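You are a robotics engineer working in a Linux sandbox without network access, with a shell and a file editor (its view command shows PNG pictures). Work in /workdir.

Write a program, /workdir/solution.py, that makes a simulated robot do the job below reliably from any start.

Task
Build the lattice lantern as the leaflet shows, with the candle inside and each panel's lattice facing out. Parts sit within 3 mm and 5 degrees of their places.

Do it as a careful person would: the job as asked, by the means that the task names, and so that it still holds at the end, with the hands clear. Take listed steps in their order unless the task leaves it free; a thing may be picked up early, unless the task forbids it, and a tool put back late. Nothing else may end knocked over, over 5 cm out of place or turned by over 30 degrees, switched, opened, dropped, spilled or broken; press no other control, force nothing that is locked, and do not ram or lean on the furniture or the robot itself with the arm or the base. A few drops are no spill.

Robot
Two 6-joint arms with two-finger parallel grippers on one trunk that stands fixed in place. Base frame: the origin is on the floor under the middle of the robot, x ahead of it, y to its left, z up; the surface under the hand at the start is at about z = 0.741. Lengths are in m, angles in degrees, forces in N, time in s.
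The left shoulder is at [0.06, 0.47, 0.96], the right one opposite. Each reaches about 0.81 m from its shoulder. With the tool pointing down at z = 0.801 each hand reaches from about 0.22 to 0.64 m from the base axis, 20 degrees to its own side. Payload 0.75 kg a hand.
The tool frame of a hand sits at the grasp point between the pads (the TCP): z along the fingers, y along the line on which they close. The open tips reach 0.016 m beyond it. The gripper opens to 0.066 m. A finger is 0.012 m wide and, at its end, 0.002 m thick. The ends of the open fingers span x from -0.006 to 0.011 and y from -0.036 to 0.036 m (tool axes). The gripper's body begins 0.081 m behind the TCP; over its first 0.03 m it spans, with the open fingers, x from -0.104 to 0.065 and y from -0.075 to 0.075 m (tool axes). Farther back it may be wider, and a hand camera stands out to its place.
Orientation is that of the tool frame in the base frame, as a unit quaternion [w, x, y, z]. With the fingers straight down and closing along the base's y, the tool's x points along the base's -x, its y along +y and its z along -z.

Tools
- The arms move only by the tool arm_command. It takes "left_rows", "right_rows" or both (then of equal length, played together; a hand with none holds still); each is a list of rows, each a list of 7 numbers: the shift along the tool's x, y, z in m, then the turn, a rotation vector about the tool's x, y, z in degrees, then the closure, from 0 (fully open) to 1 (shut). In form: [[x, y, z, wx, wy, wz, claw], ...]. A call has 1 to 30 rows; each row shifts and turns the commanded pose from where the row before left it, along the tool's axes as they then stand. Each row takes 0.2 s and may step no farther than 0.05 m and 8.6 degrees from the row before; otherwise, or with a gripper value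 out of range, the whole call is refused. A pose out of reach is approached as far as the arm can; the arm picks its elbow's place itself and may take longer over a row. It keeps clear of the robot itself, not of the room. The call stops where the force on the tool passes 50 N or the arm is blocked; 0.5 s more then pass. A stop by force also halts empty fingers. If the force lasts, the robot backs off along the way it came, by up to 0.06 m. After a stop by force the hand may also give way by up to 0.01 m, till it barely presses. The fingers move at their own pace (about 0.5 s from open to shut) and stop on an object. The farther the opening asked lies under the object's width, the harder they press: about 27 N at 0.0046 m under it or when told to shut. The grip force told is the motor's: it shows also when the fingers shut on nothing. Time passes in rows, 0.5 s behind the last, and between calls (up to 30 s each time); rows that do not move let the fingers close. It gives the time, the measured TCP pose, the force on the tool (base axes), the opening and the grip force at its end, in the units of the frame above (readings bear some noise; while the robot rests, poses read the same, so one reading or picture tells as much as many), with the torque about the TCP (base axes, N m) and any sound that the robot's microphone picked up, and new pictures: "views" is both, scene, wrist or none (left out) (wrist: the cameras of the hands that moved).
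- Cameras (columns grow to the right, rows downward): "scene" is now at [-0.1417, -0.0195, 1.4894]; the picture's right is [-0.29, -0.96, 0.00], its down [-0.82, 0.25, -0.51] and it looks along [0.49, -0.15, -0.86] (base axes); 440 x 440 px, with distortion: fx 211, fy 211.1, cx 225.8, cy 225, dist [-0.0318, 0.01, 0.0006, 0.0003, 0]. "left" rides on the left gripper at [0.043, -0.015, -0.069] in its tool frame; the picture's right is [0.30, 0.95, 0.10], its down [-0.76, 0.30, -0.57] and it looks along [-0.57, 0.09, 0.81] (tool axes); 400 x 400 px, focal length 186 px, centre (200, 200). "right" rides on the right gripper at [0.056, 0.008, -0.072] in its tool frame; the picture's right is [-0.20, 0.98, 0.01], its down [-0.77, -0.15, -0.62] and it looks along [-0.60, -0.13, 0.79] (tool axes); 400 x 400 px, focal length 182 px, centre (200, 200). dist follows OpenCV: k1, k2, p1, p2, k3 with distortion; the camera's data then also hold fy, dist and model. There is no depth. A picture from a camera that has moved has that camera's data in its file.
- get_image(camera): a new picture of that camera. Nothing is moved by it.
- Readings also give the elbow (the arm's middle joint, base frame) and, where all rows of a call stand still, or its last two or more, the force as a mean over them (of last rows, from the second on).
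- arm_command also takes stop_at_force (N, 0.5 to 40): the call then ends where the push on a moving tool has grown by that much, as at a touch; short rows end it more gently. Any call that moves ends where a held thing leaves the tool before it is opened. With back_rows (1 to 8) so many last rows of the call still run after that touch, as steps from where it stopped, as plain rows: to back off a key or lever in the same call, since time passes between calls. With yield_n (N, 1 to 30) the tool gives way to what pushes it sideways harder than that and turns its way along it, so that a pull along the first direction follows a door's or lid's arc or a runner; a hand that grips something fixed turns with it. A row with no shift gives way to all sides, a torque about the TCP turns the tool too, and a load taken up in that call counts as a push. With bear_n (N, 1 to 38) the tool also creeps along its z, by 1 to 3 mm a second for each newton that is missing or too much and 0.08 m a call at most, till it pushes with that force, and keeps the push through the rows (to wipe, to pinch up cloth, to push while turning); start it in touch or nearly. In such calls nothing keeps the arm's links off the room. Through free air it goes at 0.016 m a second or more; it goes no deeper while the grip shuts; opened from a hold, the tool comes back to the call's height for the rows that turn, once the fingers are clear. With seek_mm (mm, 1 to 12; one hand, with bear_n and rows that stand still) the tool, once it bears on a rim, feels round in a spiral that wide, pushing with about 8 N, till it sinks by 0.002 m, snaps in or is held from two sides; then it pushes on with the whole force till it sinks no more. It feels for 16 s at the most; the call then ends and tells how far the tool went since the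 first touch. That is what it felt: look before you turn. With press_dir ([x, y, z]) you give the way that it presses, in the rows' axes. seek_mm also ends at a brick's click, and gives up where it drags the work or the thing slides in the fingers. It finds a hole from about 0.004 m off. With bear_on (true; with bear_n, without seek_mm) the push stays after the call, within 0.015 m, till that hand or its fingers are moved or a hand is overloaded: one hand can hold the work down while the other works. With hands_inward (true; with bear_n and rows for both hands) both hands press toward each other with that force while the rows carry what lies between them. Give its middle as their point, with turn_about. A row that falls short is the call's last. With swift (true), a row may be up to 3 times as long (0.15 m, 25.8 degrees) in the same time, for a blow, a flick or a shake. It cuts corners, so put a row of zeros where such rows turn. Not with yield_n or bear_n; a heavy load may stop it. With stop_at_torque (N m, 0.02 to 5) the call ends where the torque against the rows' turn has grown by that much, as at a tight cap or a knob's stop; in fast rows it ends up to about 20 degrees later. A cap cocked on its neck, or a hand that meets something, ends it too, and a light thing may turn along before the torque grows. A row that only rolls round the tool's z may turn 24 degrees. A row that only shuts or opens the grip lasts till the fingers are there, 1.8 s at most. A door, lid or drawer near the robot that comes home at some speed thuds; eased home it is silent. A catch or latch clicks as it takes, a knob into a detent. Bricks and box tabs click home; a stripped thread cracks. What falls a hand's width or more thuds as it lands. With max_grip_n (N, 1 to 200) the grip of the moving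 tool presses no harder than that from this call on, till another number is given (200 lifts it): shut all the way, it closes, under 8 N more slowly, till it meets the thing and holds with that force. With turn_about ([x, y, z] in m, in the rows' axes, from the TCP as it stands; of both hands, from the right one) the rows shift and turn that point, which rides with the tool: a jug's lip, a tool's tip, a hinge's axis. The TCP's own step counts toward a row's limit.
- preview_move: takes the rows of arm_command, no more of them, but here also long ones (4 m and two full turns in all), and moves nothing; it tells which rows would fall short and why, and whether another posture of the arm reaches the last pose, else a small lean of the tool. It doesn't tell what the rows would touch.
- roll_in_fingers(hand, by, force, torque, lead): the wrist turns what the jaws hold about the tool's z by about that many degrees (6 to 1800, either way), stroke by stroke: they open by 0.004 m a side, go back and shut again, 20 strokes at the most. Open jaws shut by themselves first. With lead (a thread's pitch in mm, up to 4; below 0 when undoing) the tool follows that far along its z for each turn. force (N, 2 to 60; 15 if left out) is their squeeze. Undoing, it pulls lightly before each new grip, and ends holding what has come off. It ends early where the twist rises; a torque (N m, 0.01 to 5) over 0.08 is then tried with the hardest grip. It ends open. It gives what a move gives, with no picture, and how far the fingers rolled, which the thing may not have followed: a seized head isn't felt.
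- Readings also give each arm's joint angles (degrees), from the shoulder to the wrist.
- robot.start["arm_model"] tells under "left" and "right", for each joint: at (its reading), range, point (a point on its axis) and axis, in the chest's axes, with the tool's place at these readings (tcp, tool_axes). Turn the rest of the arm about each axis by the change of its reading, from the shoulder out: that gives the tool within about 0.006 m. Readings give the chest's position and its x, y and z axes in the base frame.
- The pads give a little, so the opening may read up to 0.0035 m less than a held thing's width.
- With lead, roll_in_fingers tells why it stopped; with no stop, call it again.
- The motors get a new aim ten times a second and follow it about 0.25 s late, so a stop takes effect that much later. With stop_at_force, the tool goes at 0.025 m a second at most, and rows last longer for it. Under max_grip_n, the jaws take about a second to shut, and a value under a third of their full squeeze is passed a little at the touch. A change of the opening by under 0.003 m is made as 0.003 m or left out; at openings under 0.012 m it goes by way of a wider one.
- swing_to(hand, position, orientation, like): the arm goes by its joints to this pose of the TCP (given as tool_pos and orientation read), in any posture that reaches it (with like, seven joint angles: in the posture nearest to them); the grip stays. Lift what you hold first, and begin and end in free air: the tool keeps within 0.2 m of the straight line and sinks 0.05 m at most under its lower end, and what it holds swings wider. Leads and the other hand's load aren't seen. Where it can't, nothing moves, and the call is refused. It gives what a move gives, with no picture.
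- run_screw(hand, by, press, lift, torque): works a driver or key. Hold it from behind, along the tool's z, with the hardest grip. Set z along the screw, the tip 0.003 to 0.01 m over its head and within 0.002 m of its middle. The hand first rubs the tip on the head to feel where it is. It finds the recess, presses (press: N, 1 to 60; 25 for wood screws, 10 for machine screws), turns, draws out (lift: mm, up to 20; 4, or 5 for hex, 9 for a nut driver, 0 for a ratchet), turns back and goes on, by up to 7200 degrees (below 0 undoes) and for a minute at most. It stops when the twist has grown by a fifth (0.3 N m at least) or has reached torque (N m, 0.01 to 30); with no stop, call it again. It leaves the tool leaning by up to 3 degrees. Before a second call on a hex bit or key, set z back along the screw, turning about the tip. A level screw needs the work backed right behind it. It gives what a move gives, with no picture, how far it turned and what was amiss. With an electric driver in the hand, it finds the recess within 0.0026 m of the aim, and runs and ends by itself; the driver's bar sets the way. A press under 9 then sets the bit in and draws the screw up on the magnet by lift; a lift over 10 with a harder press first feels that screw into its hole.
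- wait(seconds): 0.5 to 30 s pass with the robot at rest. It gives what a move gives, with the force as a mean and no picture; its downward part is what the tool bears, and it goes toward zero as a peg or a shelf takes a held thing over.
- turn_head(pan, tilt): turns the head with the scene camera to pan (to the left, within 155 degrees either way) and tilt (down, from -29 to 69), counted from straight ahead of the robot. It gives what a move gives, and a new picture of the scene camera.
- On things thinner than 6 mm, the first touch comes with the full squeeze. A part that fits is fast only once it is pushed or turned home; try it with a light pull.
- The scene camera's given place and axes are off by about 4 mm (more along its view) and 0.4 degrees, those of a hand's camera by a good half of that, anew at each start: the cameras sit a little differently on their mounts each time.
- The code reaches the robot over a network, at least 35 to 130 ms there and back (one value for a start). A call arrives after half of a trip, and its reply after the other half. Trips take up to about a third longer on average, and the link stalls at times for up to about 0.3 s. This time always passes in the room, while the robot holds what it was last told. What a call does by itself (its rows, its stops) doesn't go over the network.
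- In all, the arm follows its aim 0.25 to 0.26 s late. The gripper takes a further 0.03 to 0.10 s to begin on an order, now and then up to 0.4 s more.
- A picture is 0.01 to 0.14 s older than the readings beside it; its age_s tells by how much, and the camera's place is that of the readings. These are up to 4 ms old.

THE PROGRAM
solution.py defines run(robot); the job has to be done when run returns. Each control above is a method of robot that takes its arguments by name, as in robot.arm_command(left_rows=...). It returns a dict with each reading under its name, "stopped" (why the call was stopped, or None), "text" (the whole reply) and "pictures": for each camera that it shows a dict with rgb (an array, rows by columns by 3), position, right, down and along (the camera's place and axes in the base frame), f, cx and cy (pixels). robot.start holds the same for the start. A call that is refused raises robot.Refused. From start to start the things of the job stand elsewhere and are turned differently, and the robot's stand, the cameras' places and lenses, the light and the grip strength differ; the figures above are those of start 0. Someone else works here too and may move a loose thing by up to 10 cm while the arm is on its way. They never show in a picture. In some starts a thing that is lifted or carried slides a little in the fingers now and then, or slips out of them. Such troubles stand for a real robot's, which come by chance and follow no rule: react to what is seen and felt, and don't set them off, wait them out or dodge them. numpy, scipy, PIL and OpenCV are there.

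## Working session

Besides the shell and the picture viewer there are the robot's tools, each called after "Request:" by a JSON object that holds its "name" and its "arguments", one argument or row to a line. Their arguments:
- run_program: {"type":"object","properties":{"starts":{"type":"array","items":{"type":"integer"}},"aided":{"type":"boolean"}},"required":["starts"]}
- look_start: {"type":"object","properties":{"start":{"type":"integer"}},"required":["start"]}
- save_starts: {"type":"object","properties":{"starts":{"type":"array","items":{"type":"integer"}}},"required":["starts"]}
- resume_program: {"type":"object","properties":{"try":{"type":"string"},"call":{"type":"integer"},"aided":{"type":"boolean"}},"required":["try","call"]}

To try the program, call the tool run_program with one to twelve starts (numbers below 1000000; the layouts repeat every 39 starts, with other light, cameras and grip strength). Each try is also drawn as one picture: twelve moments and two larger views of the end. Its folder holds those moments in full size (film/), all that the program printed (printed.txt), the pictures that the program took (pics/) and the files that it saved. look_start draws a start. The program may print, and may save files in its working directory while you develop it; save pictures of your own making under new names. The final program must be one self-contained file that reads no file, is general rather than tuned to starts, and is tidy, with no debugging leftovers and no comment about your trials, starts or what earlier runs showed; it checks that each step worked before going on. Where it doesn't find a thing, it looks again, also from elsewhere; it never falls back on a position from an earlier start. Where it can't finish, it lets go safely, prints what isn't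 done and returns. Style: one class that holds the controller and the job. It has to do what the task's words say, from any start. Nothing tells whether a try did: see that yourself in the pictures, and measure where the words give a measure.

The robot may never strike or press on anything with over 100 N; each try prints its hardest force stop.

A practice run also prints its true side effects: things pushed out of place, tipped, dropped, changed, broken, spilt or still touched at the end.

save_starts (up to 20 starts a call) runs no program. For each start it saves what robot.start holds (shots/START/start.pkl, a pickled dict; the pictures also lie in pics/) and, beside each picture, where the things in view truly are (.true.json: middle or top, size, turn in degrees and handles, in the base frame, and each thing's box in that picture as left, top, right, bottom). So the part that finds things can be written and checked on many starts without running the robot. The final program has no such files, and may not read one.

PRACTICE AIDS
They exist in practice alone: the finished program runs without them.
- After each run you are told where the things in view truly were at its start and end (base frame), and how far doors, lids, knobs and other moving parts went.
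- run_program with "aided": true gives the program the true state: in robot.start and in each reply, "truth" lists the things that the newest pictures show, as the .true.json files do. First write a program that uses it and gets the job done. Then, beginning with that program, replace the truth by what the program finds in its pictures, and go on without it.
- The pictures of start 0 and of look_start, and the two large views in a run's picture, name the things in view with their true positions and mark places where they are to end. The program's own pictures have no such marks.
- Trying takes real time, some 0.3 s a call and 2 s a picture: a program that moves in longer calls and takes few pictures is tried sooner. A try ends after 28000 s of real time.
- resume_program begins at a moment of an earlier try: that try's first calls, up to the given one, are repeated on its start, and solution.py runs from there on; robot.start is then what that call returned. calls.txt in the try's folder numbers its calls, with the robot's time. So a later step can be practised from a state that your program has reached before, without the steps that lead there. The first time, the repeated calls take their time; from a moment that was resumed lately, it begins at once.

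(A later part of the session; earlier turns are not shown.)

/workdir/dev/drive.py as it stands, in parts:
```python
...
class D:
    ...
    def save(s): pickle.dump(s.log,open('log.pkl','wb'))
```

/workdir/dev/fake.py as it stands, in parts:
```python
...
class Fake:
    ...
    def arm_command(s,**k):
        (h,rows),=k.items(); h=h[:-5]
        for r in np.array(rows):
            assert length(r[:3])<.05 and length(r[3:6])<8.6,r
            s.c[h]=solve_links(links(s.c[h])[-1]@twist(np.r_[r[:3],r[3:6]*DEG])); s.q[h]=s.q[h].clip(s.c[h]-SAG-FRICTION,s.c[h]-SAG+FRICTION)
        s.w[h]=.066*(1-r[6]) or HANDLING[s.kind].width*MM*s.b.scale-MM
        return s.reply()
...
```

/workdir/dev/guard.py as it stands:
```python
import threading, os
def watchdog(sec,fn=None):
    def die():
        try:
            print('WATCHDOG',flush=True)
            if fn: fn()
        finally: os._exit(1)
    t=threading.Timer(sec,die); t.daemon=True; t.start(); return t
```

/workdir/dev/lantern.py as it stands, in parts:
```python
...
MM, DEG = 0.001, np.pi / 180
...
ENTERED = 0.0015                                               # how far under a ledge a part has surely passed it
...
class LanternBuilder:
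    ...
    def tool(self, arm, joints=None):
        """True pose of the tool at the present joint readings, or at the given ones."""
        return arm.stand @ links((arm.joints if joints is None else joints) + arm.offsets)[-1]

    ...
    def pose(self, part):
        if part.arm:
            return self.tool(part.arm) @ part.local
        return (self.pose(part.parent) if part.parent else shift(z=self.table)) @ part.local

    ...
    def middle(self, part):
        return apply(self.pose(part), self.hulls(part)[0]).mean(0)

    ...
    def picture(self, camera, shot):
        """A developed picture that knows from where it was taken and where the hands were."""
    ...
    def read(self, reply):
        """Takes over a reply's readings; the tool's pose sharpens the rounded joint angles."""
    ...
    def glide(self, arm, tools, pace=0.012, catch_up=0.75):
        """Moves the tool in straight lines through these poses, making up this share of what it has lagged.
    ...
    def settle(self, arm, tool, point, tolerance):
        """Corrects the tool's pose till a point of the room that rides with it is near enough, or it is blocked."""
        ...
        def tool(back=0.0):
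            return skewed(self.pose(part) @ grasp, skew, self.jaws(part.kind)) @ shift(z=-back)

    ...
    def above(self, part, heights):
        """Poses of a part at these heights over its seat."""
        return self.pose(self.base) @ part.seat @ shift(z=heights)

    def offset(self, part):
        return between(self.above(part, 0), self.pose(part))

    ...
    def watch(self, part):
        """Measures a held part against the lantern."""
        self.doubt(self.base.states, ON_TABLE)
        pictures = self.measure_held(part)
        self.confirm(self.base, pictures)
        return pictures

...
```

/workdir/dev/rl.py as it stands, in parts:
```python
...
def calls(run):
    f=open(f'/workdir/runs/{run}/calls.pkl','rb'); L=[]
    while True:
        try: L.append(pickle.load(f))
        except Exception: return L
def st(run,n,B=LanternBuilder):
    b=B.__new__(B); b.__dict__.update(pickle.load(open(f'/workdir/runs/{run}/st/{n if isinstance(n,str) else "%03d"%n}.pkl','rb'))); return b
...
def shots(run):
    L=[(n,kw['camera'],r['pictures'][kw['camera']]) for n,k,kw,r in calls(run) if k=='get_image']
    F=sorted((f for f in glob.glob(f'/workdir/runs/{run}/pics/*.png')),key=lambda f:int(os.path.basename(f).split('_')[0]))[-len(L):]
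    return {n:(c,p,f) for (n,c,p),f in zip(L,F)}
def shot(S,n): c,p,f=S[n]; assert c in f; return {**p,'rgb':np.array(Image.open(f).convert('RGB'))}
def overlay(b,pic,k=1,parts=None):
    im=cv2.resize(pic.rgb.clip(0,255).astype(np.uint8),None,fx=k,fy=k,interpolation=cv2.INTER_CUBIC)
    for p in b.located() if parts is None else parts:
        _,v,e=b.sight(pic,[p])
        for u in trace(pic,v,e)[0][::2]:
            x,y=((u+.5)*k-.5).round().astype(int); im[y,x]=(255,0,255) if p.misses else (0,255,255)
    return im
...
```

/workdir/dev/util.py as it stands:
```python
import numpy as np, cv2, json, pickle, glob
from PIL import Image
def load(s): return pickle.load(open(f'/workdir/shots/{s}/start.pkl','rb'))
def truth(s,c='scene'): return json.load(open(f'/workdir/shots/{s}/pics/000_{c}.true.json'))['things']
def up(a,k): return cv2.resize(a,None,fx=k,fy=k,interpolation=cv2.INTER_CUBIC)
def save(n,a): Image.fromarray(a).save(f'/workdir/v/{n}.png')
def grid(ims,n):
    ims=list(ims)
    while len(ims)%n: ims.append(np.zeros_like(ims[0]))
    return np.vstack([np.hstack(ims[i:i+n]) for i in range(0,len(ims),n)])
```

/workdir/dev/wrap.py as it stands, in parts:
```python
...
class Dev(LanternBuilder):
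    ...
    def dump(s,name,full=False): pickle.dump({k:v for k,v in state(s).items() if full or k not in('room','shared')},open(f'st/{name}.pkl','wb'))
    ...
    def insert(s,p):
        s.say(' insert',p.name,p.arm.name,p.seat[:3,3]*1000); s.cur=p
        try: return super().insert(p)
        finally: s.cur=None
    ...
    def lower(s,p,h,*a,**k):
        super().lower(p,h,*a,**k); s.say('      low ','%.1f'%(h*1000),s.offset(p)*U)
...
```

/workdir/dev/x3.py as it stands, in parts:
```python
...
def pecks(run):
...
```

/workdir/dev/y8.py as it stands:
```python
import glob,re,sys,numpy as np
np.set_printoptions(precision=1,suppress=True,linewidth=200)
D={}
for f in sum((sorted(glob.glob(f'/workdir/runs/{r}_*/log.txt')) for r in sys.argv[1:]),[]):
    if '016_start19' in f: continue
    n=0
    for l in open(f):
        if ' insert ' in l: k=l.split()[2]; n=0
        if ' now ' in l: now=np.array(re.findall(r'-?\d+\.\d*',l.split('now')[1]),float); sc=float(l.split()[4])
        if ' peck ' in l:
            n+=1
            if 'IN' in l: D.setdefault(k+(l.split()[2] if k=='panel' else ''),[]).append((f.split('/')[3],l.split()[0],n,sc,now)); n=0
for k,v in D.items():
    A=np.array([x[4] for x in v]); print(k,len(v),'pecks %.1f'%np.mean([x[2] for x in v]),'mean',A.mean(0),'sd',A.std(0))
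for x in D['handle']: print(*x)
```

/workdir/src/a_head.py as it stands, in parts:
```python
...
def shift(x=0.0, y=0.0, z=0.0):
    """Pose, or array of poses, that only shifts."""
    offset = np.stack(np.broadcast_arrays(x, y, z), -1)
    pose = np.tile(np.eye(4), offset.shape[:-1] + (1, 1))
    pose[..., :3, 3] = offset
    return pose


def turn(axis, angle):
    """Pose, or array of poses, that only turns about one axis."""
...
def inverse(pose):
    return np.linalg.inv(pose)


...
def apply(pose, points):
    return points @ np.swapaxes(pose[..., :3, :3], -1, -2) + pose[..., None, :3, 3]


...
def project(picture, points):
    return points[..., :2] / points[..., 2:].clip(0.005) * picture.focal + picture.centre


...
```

```bash
cd /workdir/dev; sed -i "s/if ' now ' in l:/if ' now [' in l:/" y8.py; python y8.py 014 016 018
```

```text
candle 16 pecks 1.4 mean [-0.1 -0.2 -0.3  0.   0.2  0.4] sd [0.6 0.7 0.4 0.6 0.7 0.5]
post 64 pecks 2.2 mean [-0.1 -0.2  7.4 -0.1  0.1 -0.1] sd [0.6 0.7 1.6 0.5 0.6 0.4]
panel121 62 pecks 1.1 mean [ -0.1   0.1 114.5   0.    0.   -0. ] sd [0.8 0.9 6.4 0.4 0.3 0.3]
panel110 60 pecks 1.2 mean [ -0.1   0.1 103.4  -0.    0.   -0. ] sd [0.8 0.7 5.7 0.4 0.3 0.3]
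rail 30 pecks 1.4 mean [-0.1 -0.3  7.  -0.1  0.1 -0. ] sd [0.4 0.9 1.4 0.3 0.6 0.4]
handle 14 pecks 4.6 mean [ 0.1  0.2  1.6  0.2 -0.1 -0. ] sd [0.3 0.7 0.6 0.9 0.5 0.3]
016_start10 635 8 0.49 [-0.3 -0.6  2.5  0.4 -0.7 -0.1]
016_start11 632 1 0.5 [-0.3 -0.5  0.9 -0.9  0.1  0.2]
016_start12 873 4 0.44 [ 0.4  0.4  0.6  0.1 -0.1 -0.8]
016_start13 599 2 0.43 [ 0.2  1.1  2.2  1.   0.1 -0.5]
016_start14 691 1 0.49 [ 0.5  0.9  1.9 -0.4 -1.1 -0.1]
016_start15 747 3 0.53 [-0.   1.5  0.4  2.5 -0.   0.1]
016_start21 746 11 0.5 [ 0.2  0.   1.9 -0.4  0.1 -0.1]
018_start18 895 4 0.46 [ 0.1 -0.8  1.5 -1.   0.2  0.1]
018_start25 682 9 0.49 [ 0.3  0.1  2.1  0.3  0.3 -0. ]
018_start26 656 2 0.5 [ 0.2 -0.4  1.1 -0.2  0.  -0.3]
018_start28 692 3 0.49 [ 0.3 -0.2  2.3  0.   0.6  0.2]
018_start30 822 10 0.48 [ 0.1 -0.1  1.3  0.6 -0.   0.3]
018_start36 749 5 0.5 [ 0.3 -0.2  2.2 -0.5 -1.3  0.3]
018_start5 867 1 0.48 [-0.4  1.2  1.6  1.3  0.2  0.1]
```

```bash
cd /workdir/dev; cat > y9.py <<'E'
from rl import *
import sys
run,kind=sys.argv[1:3]; C=calls(run); S=shots(run); cur=None
for l in open(f'/workdir/runs/{run}/log.txt'):
    w=l.split()
    if ' insert ' in l: cur=w[2]+' '+w[3]; kind in cur and print(l.strip()); last=None
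    if cur and kind in cur and ' now [' in l: prev,last=last,int(w[0])
    if cur and kind in cur and ' peck ' in l:
        n=int(w[0]); b=st(run,n-1); p=[q for q in b.parts if q.name==cur][0]; m=n-2 if 'IN' in l else n-3
        b.read(C[m-2][3]); o0=b.offset(p)*U; b.read(C[m-1][3]); print(n,'from',o0[:3],'to',b.offset(p)*U,'F',np.array(C[m-1][3][p.arm.name+'_force'])-C[m-2][3][p.arm.name+'_force'],'IN' if 'IN' in l else '')
E
python y9.py 018_start5 handle; python y9.py 018_start18 handle; python y9.py 018_start30 handle
```

```text
680  insert handle 1 left [  0.    0.  136.6]
693 from [0.3 0.4 8.1] to [-0.8  0.9  5.9  0.5  0.1 -0.1] F [-5.3  8.7 10.5] 
700 from [-0.   0.3  9.9] to [-1.6  2.2  5.1  0.7  0.6  0.1] F [ 0.1 -3.3 15. ] 
706 from [ 0.6 -0.5  9.6] to [-1.1  0.3  5.3  0.6  0.4  0.2] F [-3.9  8.4  8.3] 
711 from [ 0.7 -1.1  8.6] to [-0.7  1.   5.7  0.6  0.1  0.2] F [  7.1 -12.9  14.9] 
720 from [-0.  -1.1  9.3] to [ 0.4 -0.9  5.6  0.3  0.2  0. ] F [-0.9  0.2  5.6] 
726 from [ 0.4 -1.   8.6] to [-0.2  1.4  5.2  0.5  0.4 -0.1] F [ 2.  -0.1  8.2] 
732 from [ 1.3 -0.6  8.2] to [0.2 0.2 5.8 0.5 0.2 0. ] F [-0.2  1.5  7.6] 
742 from [ 1.  -1.5  7.7] to [-0.7 -0.1  4.9  0.4  0.7  0.1] F [ 1.3 -0.9  5.4] 
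748 from [ 1.1 -1.   9.7] to [-1.2  0.6  6.2  0.4  0.5 -0.1] F [ 1.9 -8.  13.9] 
754 from [ 0.8 -0.9  9. ] to [-1.1  1.1  6.2  0.8  0.4 -0.3] F [-3.1  6.  16.6] 
760 from [ 1.3 -1.6  7.8] to [-0.1  0.5  5.2  0.5  0.7 -0.2] F [-0.5 -2.4 15.2] 
766 from [ 1.  -1.5  9.3] to [ 0.2  0.2  5.9  0.4  0.5 -0.5] F [-3.4  7.  11.3] 
767  insert handle 1 left [  0.    0.  136.6]
779 from [0.6 0.3 9.3] to [-1.5  1.4  5.9  0.4  0.4 -0.1] F [0.1 1.5 6.5] 
786 from [ 0.4  0.1 10. ] to [ 0.4  2.4  5.9  0.7  0.2 -0.5] F [-4.3  9.6  9.9] 
793 from [ 1.  -1.5  8. ] to [-1.2  1.7  6.3  0.5  0.5 -0.3] F [ 3.6 -9.2 12.3] 
799 from [ 0.4 -0.9  8.8] to [-0.3  0.1  5.8  0.4  0.3 -0.3] F [ 0.  -1.4  6.1] 
806 from [ 1.2 -1.7  8.3] to [-0.3  1.4  7.   0.6  0.3 -0.3] F [-0.2 -2.5 14. ] 
814 from [-0.  -1.4  9.8] to [-0.4 -0.1  6.3  0.5  0.4 -0.1] F [-3.  11.1 12. ] 
820 from [ 0.5 -2.1  9. ] to [-0.2  0.3  5.9  0.4  0.4 -0.3] F [-1.9  7.  11.1] 
827 from [ 1.4 -1.8  9.7] to [-2.1  0.6  5.4  0.4  0.8 -0.1] F [-0.6 -2.8 13.9] 
834 from [ 1.4 -1.4  8.5] to [-0.5 -0.1  6.3  0.3  0.6  0.1] F [ 4.8 -9.   8.5] 
841 from [ 0.6 -1.7  8.2] to [ 0.1  0.   5.9  0.7  0.5 -0.3] F [-2.   8.5 12.2] 
848 from [ 1.8 -2.   8.2] to [-0.4 -1.   6.4  0.3  0.2 -0.2] F [-1.8  2.  14.2] 
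854 from [ 0.5 -1.7  9.2] to [-0.3 -1.1  6.3 -0.   0.5 -0.1] F [-3.3  4.5  5.8] 
855  insert handle 1 left [  0.    0.  136.6]
867 from [ 0.2 -0.1  9.9] to [-0.7  1.   1.8  0.4  0.5 -0.1] F [ 1.6 -7.5  7.9] IN
767  insert handle 1 left [  0.    0.  135.3]
783 from [0.7 0.3 7.9] to [-2.2 -0.5  7.2 -0.4  0.9  0. ] F [-3.   4.3 15.4] 
790 from [0.4 0.4 9.6] to [-1.  -0.6  8.6 -0.4  0.6 -0.4] F [  6.7 -10.7  11.3] 
796 from [ 0.8 -0.1  9.6] to [-2.5 -1.   8.5 -0.7  1.2 -0.4] F [ 2.2 -3.  11.1] 
801 from [1.2 0.9 9.9] to [ 0.5 -0.9  7.4 -0.4  0.5 -0.2] F [-7.5 12.3 11.8] 
808 from [0.7 0.9 9.5] to [-1.  -0.3  8.3 -0.6  0.9 -0.2] F [-3.3  7.  14.3] 
817 from [2.1 0.7 7.3] to [-0.7 -0.3  7.2 -0.4  0.5 -0.2] F [ 7.4 -9.8  8.5] 
823 from [1.3 0.4 7.7] to [-0.4  0.9  7.7 -0.4  0.5 -0.2] F [-4.9  8.1  9.3] 
832 from [0.8 0.1 7.8] to [-0.6 -0.3  7.2 -0.5  0.8  0.1] F [-3.2  5.8 15.9] 
840 from [1.5 0.3 9.8] to [-0.2  0.3  8.5 -0.3  0.7 -0. ] F [-5.9 11.   9.9] 
849 from [1.3 1.1 9.1] to [ 0.   0.5  8.3 -0.4  0.7 -0. ] F [-7.4 10.7 10.1] 
856 from [1.6 0.3 7.9] to [-1.  -0.1  7.6 -0.3  0.8  0. ] F [-4.1  4.8 12. ] 
862 from [2.  0.8 8.2] to [ 0.3 -0.5  8.5 -0.1  0.7  0.1] F [-8.3 13.2 10. ] 
863  insert handle 1 left [  0.    0.  135.3]
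877 from [ 0.3 -0.1  8.8] to [-2.1 -1.9  7.  -0.4  0.7  0.3] F [  8.6 -12.2  12.3] 
884 from [0.8 0.7 8.9] to [-2.  -1.1  6.1 -0.5  0.9  0.3] F [-1.3  4.4 13.1] 
889 from [1.2 1.3 9.1] to [ 0.8  0.7  6.6 -0.   0.4 -0.3] F [-9.1 12.3  8.4] 
895 from [0.7 0.9 9.2] to [ 0.3  0.6  1.4 -0.1  0.1 -0.4] F [  8.8 -11.1   4.8] IN
747  insert handle 1 right [  0.    0.  146.6]
763 from [0.5 0.5 9. ] to [-2.2  0.5  5.9  0.   0.7  0. ] F [17.2 14.6 18.5] 
770 from [ 0.3  0.5 10.1] to [-1.1  1.   7.4  0.6  0.5 -0. ] F [ 2.3  0.7 11.8] 
777 from [ 0.6 -0.6  9.8] to [-0.3  0.9  4.4  0.3  0.2  0.1] F [10.1 10.2  6.7] 
783 from [ 1.  -1.2  8.9] to [ 0.8 -0.7  6.1  0.2  0.4 -0.2] F [-8.1 -7.1  4.7] 
791 from [ 1.3 -0.7 10.1] to [-0.9 -0.6  6.1  0.4  0.5  0.2] F [-13.1 -11.9   5.8] 
796 from [ 1.4 -0.5  8.3] to [-0.2  0.9  5.5 -0.   0.6 -0.5] F [-8.5 -8.2  8.4] 
804 from [ 1.2 -0.6 10.1] to [ 0.1  0.4  5.2 -0.   0.2 -0.2] F [10.1 10.   8.1] 
811 from [ 0.3 -0.5  8.6] to [-1.6 -0.4  6.6  0.4  0.7 -0.1] F [-7.1 -6.  10.7] 
817 from [ 0.7 -1.1  9.9] to [-0.6  0.2  6.   0.   0.5  0. ] F [9.6 6.  9.3] 
822 from [ 1.9 -0.5  9.1] to [ 0.6 -1.2  1.1  0.1  0.2  0.4] F [-3.  -4.5  7.7] IN
```

```bash
cd /workdir/dev; cat > ../solution.py <<'E'
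import sys; sys.path.insert(0,'/workdir/dev')
from wrap import *
import wrap
class B(Dev):
    def build(s):
        p=[a.part for a in s.arms if a.part][0]; arm=p.arm; s.cur=p; ledge=5*MM*s.scale; rng=np.random.default_rng(1)
        for trial in range(10):
            s.lower(p,ledge+9*MM); s.watch(p)
            aims=s.above(p,ledge+np.array([7,1,-5.5])*MM)@shift(*rng.normal(0,.7*MM,2))
            s.settle(arm,aims[0]@inverse(p.local),aims[0,:3,3],.8*MM)
            if trial<7:
                s.glide(arm,aims[1:]@inverse(p.local),2*MM); out=[(s.offset(p)*U)[:3]]
                for k in range(10):
                    if s.offset(p)[Z]<ledge-ENTERED: break
                    a=k*135*DEG; r=(2.5+.25*k)*MM
                    s.glide(arm,s.above(p,ledge-4.5*MM)@shift(r*np.cos(a),r*np.sin(a))@inverse(p.local),2*MM,0); out.append((s.offset(p)*U)[:3])
                print(trial,*out)
            else:
                s.glide(arm,aims[1]@inverse(p.local),2*MM)
                r=s.robot.arm_command(**{arm.name+'_rows':[[0]*6+[1]]*2},bear_n=4,seek_mm=4,press_dir=(s.tool(arm)[:3,:3].T@[0,0,-1]).tolist()); s.read(r)
                print(trial,'seek',(s.offset(p)*U),[l[:300] for l in r['text'].split('\n') if not l.startswith(('left_','right_','chest','head','clock'))])
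            s.watch(p); print('    seen',s.offset(p)*U,'base',s.pose(s.base)[:2,3]*1000)
            s.lower(p,ledge+9*MM,catch_up=0 if trial<7 else .75); s.watch(p)
def run(robot): wrap.run(robot,B,resume='/workdir/runs/018_start5/st/step767.pkl')
E
```

```text
(no output)
```

Request:
{"name": "resume_program", "arguments": {
  "try": "018_start5",
  "call": 767
}}

```text
start 5: the program ran to its end; ended at 1934 s after 141 calls; force stops 0; side effects: lantern handle is still touched; picture: runs/019_start5/film.png
truly, at the start (base frame, m): lantern base middle [0.553, 0.119, 0.757], turned 7.0 degrees; grooved post middle [0.436, 0.361, 0.829], turned -19.0 degrees; grooved post middle [0.497, 0.325, 0.829], turned -32.0 degrees; grooved post middle [0.4, 0.301, 0.829], turned -44.0 degrees; grooved post middle [0.461, 0.265, 0.829], turned 162.0 degrees; lattice panel middle [0.482, -0.064, 0.811], turned 97.0 degrees; lattice panel middle [0.538, -0.058, 0.811], turned 97.0 degrees; lattice panel middle [0.594, -0.051, 0.811], turned 97.0 degrees; lattice panel middle [0.65, -0.045, 0.811], turned 97.0 degrees; battery candle middle [0.409, 0.011, 0.765], turned -5.0 degrees; top rail middle [0.591, 0.353, 0.753], turned -77.0 degrees; top rail middle [0.317, -0.206, 0.753], turned 107.0 degrees; dark handle bar middle [0.382, 0.087, 0.757], turned -20.0 degrees; post holder middle [0.448, 0.313, 0.76], turned -121.0 degrees; panel holder middle [0.566, -0.055, 0.76], turned -83.0 degrees
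truly, at the end (base frame, m): lantern base middle [0.333, 0.062, 0.757], turned 7.0 degrees; grooved post middle [0.288, 0.004, 0.823], turned 7.0 degrees; grooved post middle [0.275, 0.108, 0.823], turned -83.0 degrees; grooved post middle [0.392, 0.016, 0.823], turned 97.0 degrees; grooved post middle [0.379, 0.12, 0.823], turned -173.0 degrees; lattice panel middle [0.327, 0.114, 0.823], turned -173.0 degrees; lattice panel middle [0.385, 0.068, 0.823], turned 97.0 degrees; lattice panel middle [0.281, 0.055, 0.823], turned -83.0 degrees; lattice panel middle [0.34, 0.01, 0.823], turned 7.0 degrees; battery candle middle [0.332, 0.062, 0.782], turned 80.0 degrees; top rail middle [0.385, 0.068, 0.886], turned -83.0 degrees; top rail middle [0.281, 0.056, 0.886], turned -83.0 degrees; dark handle bar middle [0.324, 0.06, 0.907], turned 8.0 degrees; panel holder middle [0.548, -0.088, 0.76], turned -108.0 degrees; post holder middle [0.443, 0.313, 0.76], turned -119.0 degrees
truly, parts that move: display tray left wall turns from 90 (shut) to 0 (open) degrees: -0 at the start, -0 to -0 on the way, -0 at the end
0 [-1.6  3.6  6.2] [0.1 1.8 6.4] [-1.2  5.1  6.3] [-1.1  0.2  6.9] [-0.3  3.3  6.2] [-3.3  2.3  6.8] [0.4 0.1 6.8] [-0.7  5.1  6.5] [-2.   0.5  6. ] [0.5 1.6 6. ] [-3.4  5.4  6.1]
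    seen [-1.8  1.1  8.1  1.6 -0.1 -0.6] base [340.   57.9]
1 [-1.4  0.6  5.9] [-0.3  0.2  5.9] [-1.5  2.1  5.8] [-0.2 -1.2  6.4] [-0.1  2.   6.2] [-2.4  0.8  6.4] [ 1.2 -2.   6.4] [-0.9  3.7  5.6] [-1.5 -1.3  5.5] [ 1.3 -0.4  5.4] [-2.1  3.7  5.2]
    seen [-2.1  1.4  6.   0.5 -0.9 -2.1] base [337.5  60.1]
2 [-0.7  1.6  5.7] [ 0.4 -0.1  5.3] [-2.6  2.7  5.8] [-0.7 -1.1  5.6] [-0.1  1.9  5.2] [-2.5  0.8  5.6] [ 1.8 -1.4  5.3] [-0.4  4.1  5.6] [-1.8 -0.6  5.6] [1.  0.6 4.7] [-3.7  4.2  5.8]
    seen [-3.1  3.5  6.3  0.4  1.  -0.7] base [338.   61.2]
3 [-0.5  0.7  1.4]
    seen [-0.1  0.6  1.3  0.3 -0.2 -0.2] base [338.1  61.3]
4 [-0.7  0.8  1.3]
    seen [ 0.2  0.5  1.3  0.5 -0.1 -0.1] base [338.2  61.5]
5 [-0.9  1.   1.4]
    seen [-0.5  0.6  1.3  0.1 -0.  -0.2] base [338.3  61.3]
6 [-0.3  0.7  1.1]
    seen [-0.1  0.6  1.2  0.3 -0.   0. ] base [338.2  61.4]
7 seek [ 1.1 -1.4  6.9 -0.2  1.1 -1.9] ["left joints allow a turn about the tool's z of: [80.0, -260.0]", 'the left tool went since the first touch: [-0.0024, 0.0028, 0.0005]']
    seen [-1.1 -1.6  7.2  0.3 -0.6 -1.6] base [337.2  61.2]
8 seek [-0.6 -0.7  2.1  0.2  0.4 -0.7] ["left joints allow a turn about the tool's z of: [80.0, -260.0]", 'the left tool went since the first touch: [-0.0007, 0.0026, 0.0001]']
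    seen [ 0.2  0.1  1.7  0.3 -0.7 -0.4] base [337.9  62.9]
9 seek [ 2.2  2.   1.7 -0.2  0.9  0.9] ["left joints allow a turn about the tool's z of: [80.0, -260.0]", 'the left tool went since the first touch: [-0.0033, -0.0012, 0.0]']
    seen [ 1.2  0.7  1.3  0.1 -0.2  0.2] base [336.7  60.3]
fitted 11
```

```bash
cd /workdir/dev; grep "confirm\|refit" ../runs/019_start5/log.txt | head -26 | cut -c1-130; cat > z1.py <<'E'
from rl import *
import sys
run=sys.argv[1]; S=shots(run); ims=[]; kind=sys.argv[2]; R=int(sys.argv[3]); k=380//R
for n in map(int,sys.argv[4:]):
    b=st(run,n); pic=b.picture(b.arms[S[n][0]=='right'],shot(S,n)); p=[q for q in b.parts if q.name.replace(' ','')==kind][0]
    u=project(pic,apply(inverse(pic.eye),b.middle(p)[None]))[0].astype(int).clip(R,400-R)*k
    im=overlay(b,pic,k)[u[1]-R*k:u[1]+R*k,u[0]-R*k:u[0]+R*k].copy(); cv2.putText(im,str(n),(4,14),0,.5,(255,255,0)); ims.append(im)
save('a',grid(ims,2))
E
```

```text
770   refit handle 1 0.47 [ 0.3  0.1  0.4  0.2  0.3 -0. ]
770    confirm base 1 0.50 [337.9  61.8] 97.7 now [-0.  -0.3 14.4 -0.2  0.4  0. ]
785   refit handle 1 0.46 [-0.2 -0.   2.4  1.  -0.   0.4]
785    confirm base 1 0.32 [340.   57.9] 98.0 now [-1.8  1.1  8.1  1.6 -0.1 -0.6]
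788   refit handle 1 0.49 [ 1.1  0.7 -3.  -0.2 -0.4 -0. ]
788    confirm base 1 0.50 [338.  62.] 97.7 now [-1.1  5.8 13.6 -0.2 -0.3 -0.1]
791   refit handle 1 0.46 [-0.2 -0.2  0.9  0.3 -0.2 -0.1]
791    confirm base 1 0.50 [338.   62.1] 97.8 now [-0.3  0.7 13.5 -0.  -0.4 -0.4]
805   refit handle 1 0.48 [ 0.7 -0.3  0.9  0.5 -1.3 -0.2]
805    confirm base 1 0.38 [337.5  60.1] 99.3 now [-2.1  1.4  6.   0.5 -0.9 -2.1]
808   refit handle 1 0.47 [-0.3  0.3 -0.7  0.1 -0.2  0.3]
808    confirm base 1 0.51 [337.8  61.8] 97.7 now [ 1.1  0.4 12.6 -0.2  0.   2. ]
811   refit handle 1 0.48 [-0.  -0.   0.2  0.1  0.  -0. ]
811    confirm base 1 0.50 [337.8  61.9] 97.7 now [-0.1  0.8 15.3 -0.3  0.  -0. ]
825   refit handle 1 0.47 [ 0.7 -0.1  0.6  0.   0.9  0.1]
825    confirm base 1 0.30 [338.   61.2] 98.5 now [-3.1  3.5  6.3  0.4  1.  -0.7]
828   refit handle 1 0.47 [-0.2  0.2 -0.8  0.2  0.1  0.1]
828    confirm base 1 0.50 [338.   61.6] 97.7 now [ 0.3  0.3 13.   0.1  0.2  0.8]
831   refit handle 1 0.46 [-0.2  0.   0.4  0.3  0.1 -0. ]
831    confirm base 1 0.50 [338.   61.6] 97.7 now [-0.2  0.  14.1 -0.3  0.1  0.3]
837   refit handle 1 0.51 [ 0.2  0.3 -0.1  0.3 -0.3 -0.1]
837    confirm base 1 0.49 [338.1  61.3] 97.6 now [-0.1  0.6  1.3  0.3 -0.2 -0.2]
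840   refit handle 1 0.50 [-0.7  0.3 -0.2  0.5 -0.2  0.2]
840    confirm base 1 0.50 [338.1  61.7] 97.7 now [-0.3 -0.8 11.7 -0.2  0.   0.2]
843   refit handle 1 0.47 [-0.7  0.1  0.4  0.4  0.2  0.1]
843    confirm base 1 0.50 [338.   61.6] 97.7 now [ 0.7 -0.3 13.7 -0.2 -0.2 -0.2]
```

```bash
cd /workdir/dev; python z1.py 019_start5 handle1 95 784 804 824 836
```

```text
(no output)
```

View /workdir/v/a.png

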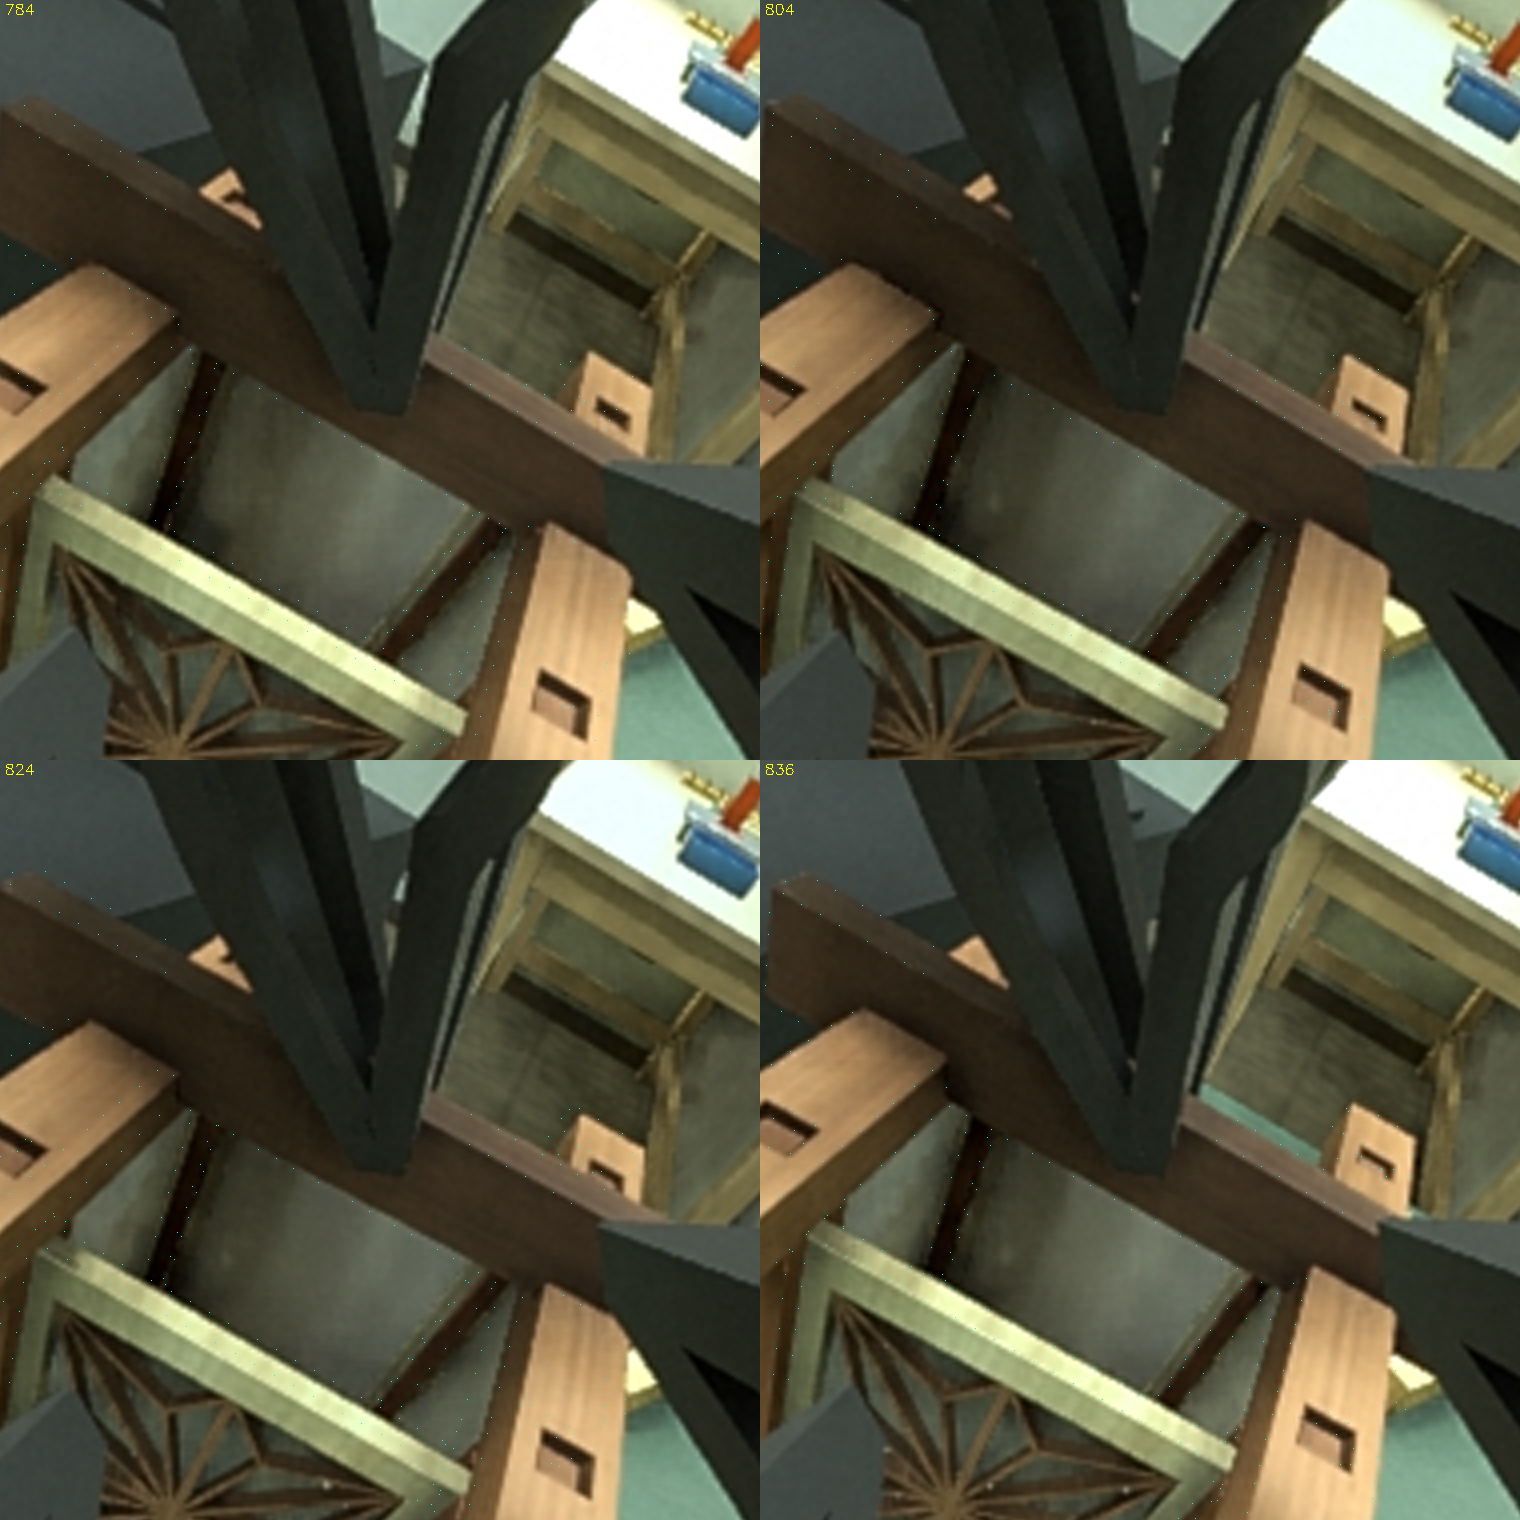

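```bash
cd /workdir/dev; cat > z2.py <<'E'
from rl import *
import sys,re
R=[]
for f in sum((sorted(glob.glob(f'/workdir/runs/{r}_*/log.txt')) for r in sys.argv[1:]),[]):
    run=f.split('/')[3]
    if run=='016_start19': continue
    C=calls(run); grp=0
    for l in open(f):
        w=l.split()
        if ' insert ' in l: cur=w[2]+' '+w[3]
        if ' now [' in l: now=np.array(re.findall(r'-?\d+\.\d*',l.split('now')[1]),float)
        if ' peck ' in l:
            n=int(w[0]); b=st(run,n-1); p=[q for q in b.parts if q.name==cur][0]; m=n-2 if 'IN' in l else n-3
            while C[m-1][1]=='get_image': m-=1
            b.read(C[m-2][3]); o0=b.offset(p)*U; b.read(C[m-1][3])
            R.append(dict(key=(run,cur,w[2]),kind=p.kind,fr=o0,to=b.offset(p)*U,ok='IN' in l,now=now,drift=np.array(re.findall(r'-?\d+\.\d*',l.split('drift')[1])[:2],float)))
pickle.dump(R,open('/tmp/pecks.pkl','wb'))
E
python z2.py 014 016 018; cat > z3.py <<'E'
import pickle,numpy as np
from scipy.optimize import minimize
np.set_printoptions(precision=2,suppress=True,linewidth=200)
R=pickle.load(open('/tmp/pecks.pkl','rb'))
cen={r['key']:r['now'][:2] for r in R if r['ok']}
for k in ('post','rail','handle','panel','candle'):
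    A=[r for r in R if r['kind']==k and r['key'] in cen]; ok=np.array([r['ok'] for r in A])
    fr=np.array([r['fr'][:2] for r in A]); aim=-np.array([r['drift'] for r in A]); to=np.array([r['to'][:2] for r in A]); c=np.array([cen[r['key']] for r in A])
    # mean push of the other failed pecks of this insertion
    push=np.array([np.sum([q['to'][:2]+q['drift'] for q in A if q['key']==r['key'] and not q['ok']]+[np.zeros(2)],0)/max(1,sum(q['key']==r['key'] and not q['ok'] for q in A)) for r in A])
    print(k,len(A),'P first %.2f'%ok[(aim==0).all(1)].mean(),'later %.2f'%ok[(aim!=0).any(1)].mean())
    m=np.linalg.norm(push,axis=1)>.6; u=push/np.linalg.norm(push,axis=1).clip(1e-9)[:,None]
    for nm,v in (('from',fr),('aim',aim),('to',to),('centre',c)):
        a=(v*u).sum(1); t=v[:,0]*u[:,1]-v[:,1]*u[:,0]; print('   ',nm,'along push: ok %.2f±%.2f fail %.2f±%.2f | across ok sd %.2f fail sd %.2f'%(a[m&ok].mean(),a[m&ok].std(),a[m&~ok].mean(),a[m&~ok].std(),t[m&ok].std(),t[m&~ok].std()),(m&ok).sum(),(m&~ok).sum())
    for nm,v in (('from-centre',fr-c),('to-centre',to-c)):
        d=abs(v).max(1); print('   ',nm,*['%.1f:%d/%d'%(hi,ok[(d>=lo)&(d<hi)].sum(),((d>=lo)&(d<hi)).sum()) for lo,hi in zip([0,.5,1,1.5,2],[.5,1,1.5,2,9])])
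E
python z3.py
```

```text
Traceback (most recent call last):
  File "/workdir/dev/z2.py", line 13, in <module>
    n=int(w[0]); b=st(run,n-1); p=[q for q in b.parts if q.name==cur][0]; m=n-2 if 'IN' in l else n-3
                   ~~^^^^^^^^^
  File "/workdir/dev/rl.py", line 10, in st
    b=B.__new__(B); b.__dict__.update(pickle.load(open(f'/workdir/runs/{run}/st/{n if isinstance(n,str) else "%03d"%n}.pkl','rb'))); return b
                                                  ~~~~^^^^^^^^^^^^^^^^^^^^^^^^^^^^^^^^^^^^^^^^^^^^^^^^^^^^^^^^^^^^^^^^^^^^^^^^^^^
FileNotFoundError: [Errno 2] No such file or directory: '/workdir/runs/014_start2/st/071.pkl'
Traceback (most recent call last):
  File "/workdir/dev/z3.py", line 4, in <module>
    R=pickle.load(open('/tmp/pecks.pkl','rb'))
                  ~~~~^^^^^^^^^^^^^^^^^^^^^^^
FileNotFoundError: [Errno 2] No such file or directory: '/tmp/pecks.pkl'
```

```bash
cd /workdir/dev; python z2.py 016 018; python z3.py 2>&1 | grep -v Warn
```

```text
post 143 P first 0.48 later 0.42
    from along push: ok -0.53±0.62 fail -0.61±0.74 | across ok sd 0.41 fail sd 0.47 33 76
    aim along push: ok -0.68±0.41 fail -0.53±0.54 | across ok sd 0.10 fail sd 0.14 33 76
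    to along push: ok -0.13±1.05 fail 1.06±1.23 | across ok sd 0.76 fail sd 0.77 33 76
    centre along push: ok -0.10±0.92 fail -0.05±0.70 | across ok sd 0.69 fail sd 0.69 33 76
    from-centre 0.5:16/31 1.0:22/56 1.5:15/31 2.0:4/10 9.0:7/15
    to-centre 0.5:20/31 1.0:32/51 1.5:8/25 2.0:1/11 9.0:3/25
rail 66 P first 0.81 later 0.14
    from along push: ok -0.82±0.67 fail -1.16±0.94 | across ok sd 0.20 fail sd 0.64 6 36
    aim along push: ok -1.00±0.55 fail -1.22±0.65 | across ok sd 0.16 fail sd 0.21 6 36
    to along push: ok -0.69±0.52 fail 0.96±1.07 | across ok sd 0.74 fail sd 0.82 6 36
    centre along push: ok -0.24±0.22 fail -0.13±0.15 | across ok sd 0.29 fail sd 0.25 6 36
    from-centre 0.5:3/5 1.0:16/25 1.5:8/24 2.0:3/6 9.0:0/6
    to-centre 0.5:23/28 1.0:5/16 1.5:2/10 2.0:0/6 9.0:0/6
handle 112 P first 0.17 later 0.12
    from along push: ok -1.01±0.63 fail -1.01±0.69 | across ok sd 0.50 fail sd 0.44 11 97
    aim along push: ok -1.04±0.53 fail -1.07±0.58 | across ok sd 0.12 fail sd 0.15 11 97
    to along push: ok -0.60±0.75 fail 0.92±0.91 | across ok sd 0.38 fail sd 0.64 11 97
    centre along push: ok -0.12±0.54 fail 0.19±0.62 | across ok sd 0.57 fail sd 0.48 11 97
    from-centre 0.5:2/11 1.0:4/35 1.5:6/34 2.0:2/12 9.0:0/20
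    to-centre 0.5:4/18 1.0:6/28 1.5:3/37 2.0:1/12 9.0:0/17
panel 141 P first 0.91 later 0.67
    from along push: ok -0.73±0.56 fail -0.51±0.72 | across ok sd 0.49 fail sd 0.46 13 19
    aim along push: ok -0.76±0.31 fail -0.41±0.51 | across ok sd 0.11 fail sd 0.09 13 19
    to along push: ok -0.54±0.78 fail 1.84±1.44 | across ok sd 0.70 fail sd 0.45 13 19
    centre along push: ok -0.40±0.81 fail -0.82±0.92 | across ok sd 0.88 fail sd 0.97 13 19
    from-centre 0.5:20/22 1.0:42/45 1.5:35/44 2.0:16/19 9.0:9/11
    to-centre 0.5:94/94 1.0:17/17 1.5:6/7 2.0:3/7 9.0:2/16
candle 23 P first 0.81 later 0.43
    from along push: ok -0.59±0.75 fail -0.11±0.52 | across ok sd 0.39 fail sd 0.51 3 7
    aim along push: ok -0.63±0.09 fail -0.30±0.33 | across ok sd 0.03 fail sd 0.24 3 7
    to along push: ok -0.77±0.60 fail 0.85±0.97 | across ok sd 0.59 fail sd 1.43 3 7
    centre along push: ok -0.60±0.57 fail -0.90±0.51 | across ok sd 0.36 fail sd 0.26 3 7
    from-centre 0.5:3/3 1.0:5/7 1.5:5/10 2.0:3/3 9.0:0/0
    to-centre 0.5:14/14 1.0:2/2 1.5:0/1 2.0:0/3 9.0:0/3
```

```bash
cd /workdir/dev; cat > ../solution.py <<'E'
import sys; sys.path.insert(0,'/workdir/dev')
from wrap import *
import wrap
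class B(Dev):
    def build(s):
        p=[a.part for a in s.arms if a.part][0]; arm=p.arm; s.cur=p; ledge=5*MM*s.scale; rng=np.random.default_rng(1)
        s.lower(p,17*MM); s.watch(p)
        for trial in range(36):
            style=trial%3
            aims=s.above(p,np.array([14,11,-.5])*MM)
            if style==2: aims=aims@turn(X,4*DEG)
            s.settle(arm,aims[0]@inverse(p.local),aims[0,:3,3],.8*MM); o=s.offset(p)*U
            if style==1:
                T=s.tool(arm,arm.aim); s.glide(arm,shift(z=-(o[2]+.5)*MM)@T,2*MM,0)
            else: s.glide(arm,aims[1:]@inverse(p.local),2*MM)
            e=s.offset(p)*U
            s.lower(p,17*MM,catch_up=0); s.watch(p); print(style,o[[0,1,2,5]],e[[0,1,2,5]],'IN'*int(e[2]<3.5))
def run(robot): wrap.run(robot,B,resume='/workdir/runs/018_start5/st/step767.pkl')
E
```

```text
(no output)
```

Request:
{"name": "resume_program", "arguments": {
  "try": "018_start5",
  "call": 767
}}

```text
start 5: the program ran to its end; ended at 2057 s after 235 calls; force stops 0; side effects: lantern handle is still touched; picture: runs/020_start5/film.png
truly, at the start (base frame, m): lantern base middle [0.553, 0.119, 0.757], turned 7.0 degrees; grooved post middle [0.436, 0.361, 0.829], turned -19.0 degrees; grooved post middle [0.497, 0.325, 0.829], turned -32.0 degrees; grooved post middle [0.4, 0.301, 0.829], turned -44.0 degrees; grooved post middle [0.461, 0.265, 0.829], turned 162.0 degrees; lattice panel middle [0.482, -0.064, 0.811], turned 97.0 degrees; lattice panel middle [0.538, -0.058, 0.811], turned 97.0 degrees; lattice panel middle [0.594, -0.051, 0.811], turned 97.0 degrees; lattice panel middle [0.65, -0.045, 0.811], turned 97.0 degrees; battery candle middle [0.409, 0.011, 0.765], turned -5.0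 degrees; top rail middle [0.591, 0.353, 0.753], turned -77.0 degrees; top rail middle [0.317, -0.206, 0.753], turned 107.0 degrees; dark handle bar middle [0.382, 0.087, 0.757], turned -20.0 degrees; post holder middle [0.448, 0.313, 0.76], turned -121.0 degrees; panel holder middle [0.566, -0.055, 0.76], turned -83.0 degrees
truly, at the end (base frame, m): lantern base middle [0.333, 0.062, 0.757], turned 7.0 degrees; grooved post middle [0.288, 0.004, 0.823], turned 7.0 degrees; grooved post middle [0.275, 0.108, 0.823], turned -83.0 degrees; grooved post middle [0.392, 0.016, 0.823], turned 97.0 degrees; grooved post middle [0.379, 0.12, 0.823], turned -173.0 degrees; lattice panel middle [0.327, 0.114, 0.823], turned -173.0 degrees; lattice panel middle [0.386, 0.068, 0.823], turned 97.0 degrees; lattice panel middle [0.282, 0.055, 0.823], turned -83.0 degrees; lattice panel middle [0.34, 0.01, 0.823], turned 7.0 degrees; top rail middle [0.385, 0.068, 0.886], turned -83.0 degrees; top rail middle [0.281, 0.056, 0.886], turned -83.0 degrees; dark handle bar middle [0.332, 0.063, 0.907], turned 7.0 degrees; panel holder middle [0.548, -0.088, 0.76], turned -108.0 degrees; post holder middle [0.443, 0.313, 0.76], turned -119.0 degrees
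0 [-0.3 -0.2 14.2 -0.1] [-1.6  1.4  5.4 -0.2] 
1 [-0.3 -0.2 14.5  0.1] [-1.6  2.5  6.4 -0.2] 
2 [-0.2 -0.7 12.8  0.3] [-1.6  2.7  5.7 -0.5] 
0 [ 0.2 -0.4 13.9  0.1] [-0.2  1.1  1.6 -0.1] IN
1 [ 0.2  0.3 14.5 -0.1] [-2.2  2.1  5.4 -0.1] 
2 [-0.3  0.  14.5  0. ] [-3.   2.3  6.5  0. ] 
0 [ 0.2 -0.4 13.1  0.2] [-1.7  2.5  5.7 -0. ] 
1 [-0.2  0.3 14.6  0.1] [-1.6  2.9  6.2 -0.2] 
2 [-0.   0.3 15.5  0.1] [-1.4  1.3  6.  -0.3] 
0 [ 0.5  0.2 13.4 -0.3] [-2.7  1.2  6.7  0. ] 
1 [ 0.6 -0.1 12.7  0. ] [ 0.2  2.2  6.6 -0.1] 
2 [ 0.4  0.2 15.  -0. ] [ 0.   2.   1.7 -0.1] IN
0 [-0.2  0.1 14.6  0. ] [-0.6  0.9  1.6 -0. ] IN
1 [ 0.3 -0.3 14.3 -0.2] [-0.7  0.8  1.8 -0.2] IN
2 [ 0.3  0.5 14.6  0. ] [-1.9  1.6  5.9 -0.1] 
0 [ 0.  -0.1 13.2 -0.2] [-0.7  0.6  1.7  0.2] IN
1 [-0.3  0.5 15.5  0.1] [-0.7  1.7  1.1 -0.2] IN
2 [-0.   0.5 14.8 -0.1] [-2.1  2.1  6.4 -0.2] 
0 [ 0.3 -0.5 12.7 -0.1] [0.1 0.4 1.9 0.1] IN
1 [-0.7 -0.3 13.9  0.2] [-0.5  0.2  1.7  0.1] IN
2 [-0.1  0.4 13.4 -0.2] [-1.4  1.5  6.3 -0. ] 
0 [-0.1  0.4 14.6  0. ] [0.  0.8 1.4 0. ] IN
1 [ 0.6  0.2 14.1  0.2] [-0.4  1.9  6.1 -0.2] 
2 [ 0.4  0.1 14.1  0. ] [-2.1  1.8  6.6 -0.2] 
0 [-0.2  0.5 14.5  0. ] [-0.2  1.3  6.2 -0.3] 
1 [-0.4  0.3 13.8 -0.1] [-1.5  2.   6.  -0.5] 
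2 [-0.4 -0.9 14.5  0.1] [ 0.   2.1  2.1 -0.2] IN
0 [-0.4 -0.5 13.3 -0.1] [-1.8  2.   6.6 -0.1] 
1 [-0.5 -0.5 14.   0.3] [-0.6  1.   1.  -0.1] IN
2 [ 0.1  0.3 14.9  0.3] [-1.8  1.9  6.6 -0.2] 
0 [-0.2  0.6 14.6  0.1] [-0.1  0.3  1.8  0.1] IN
1 [-0.3 -0.  13.8  0.2] [-0.8  0.   2.   0.3] IN
2 [-0.1 -0.5 15.   0.2] [-0.5  1.2  1.6 -0.3] IN
0 [ 0.3  0.1 15.3  0.1] [-1.2  1.2  6.2 -0.2] 
1 [ 0.2 -0.4 13.3  0.2] [-1.2  0.8  5.5 -0. ] 
2 [ 0.5 -0.6 13.4  0.2] [-0.6  1.5  6.6 -0.5] 
fitted 11
```

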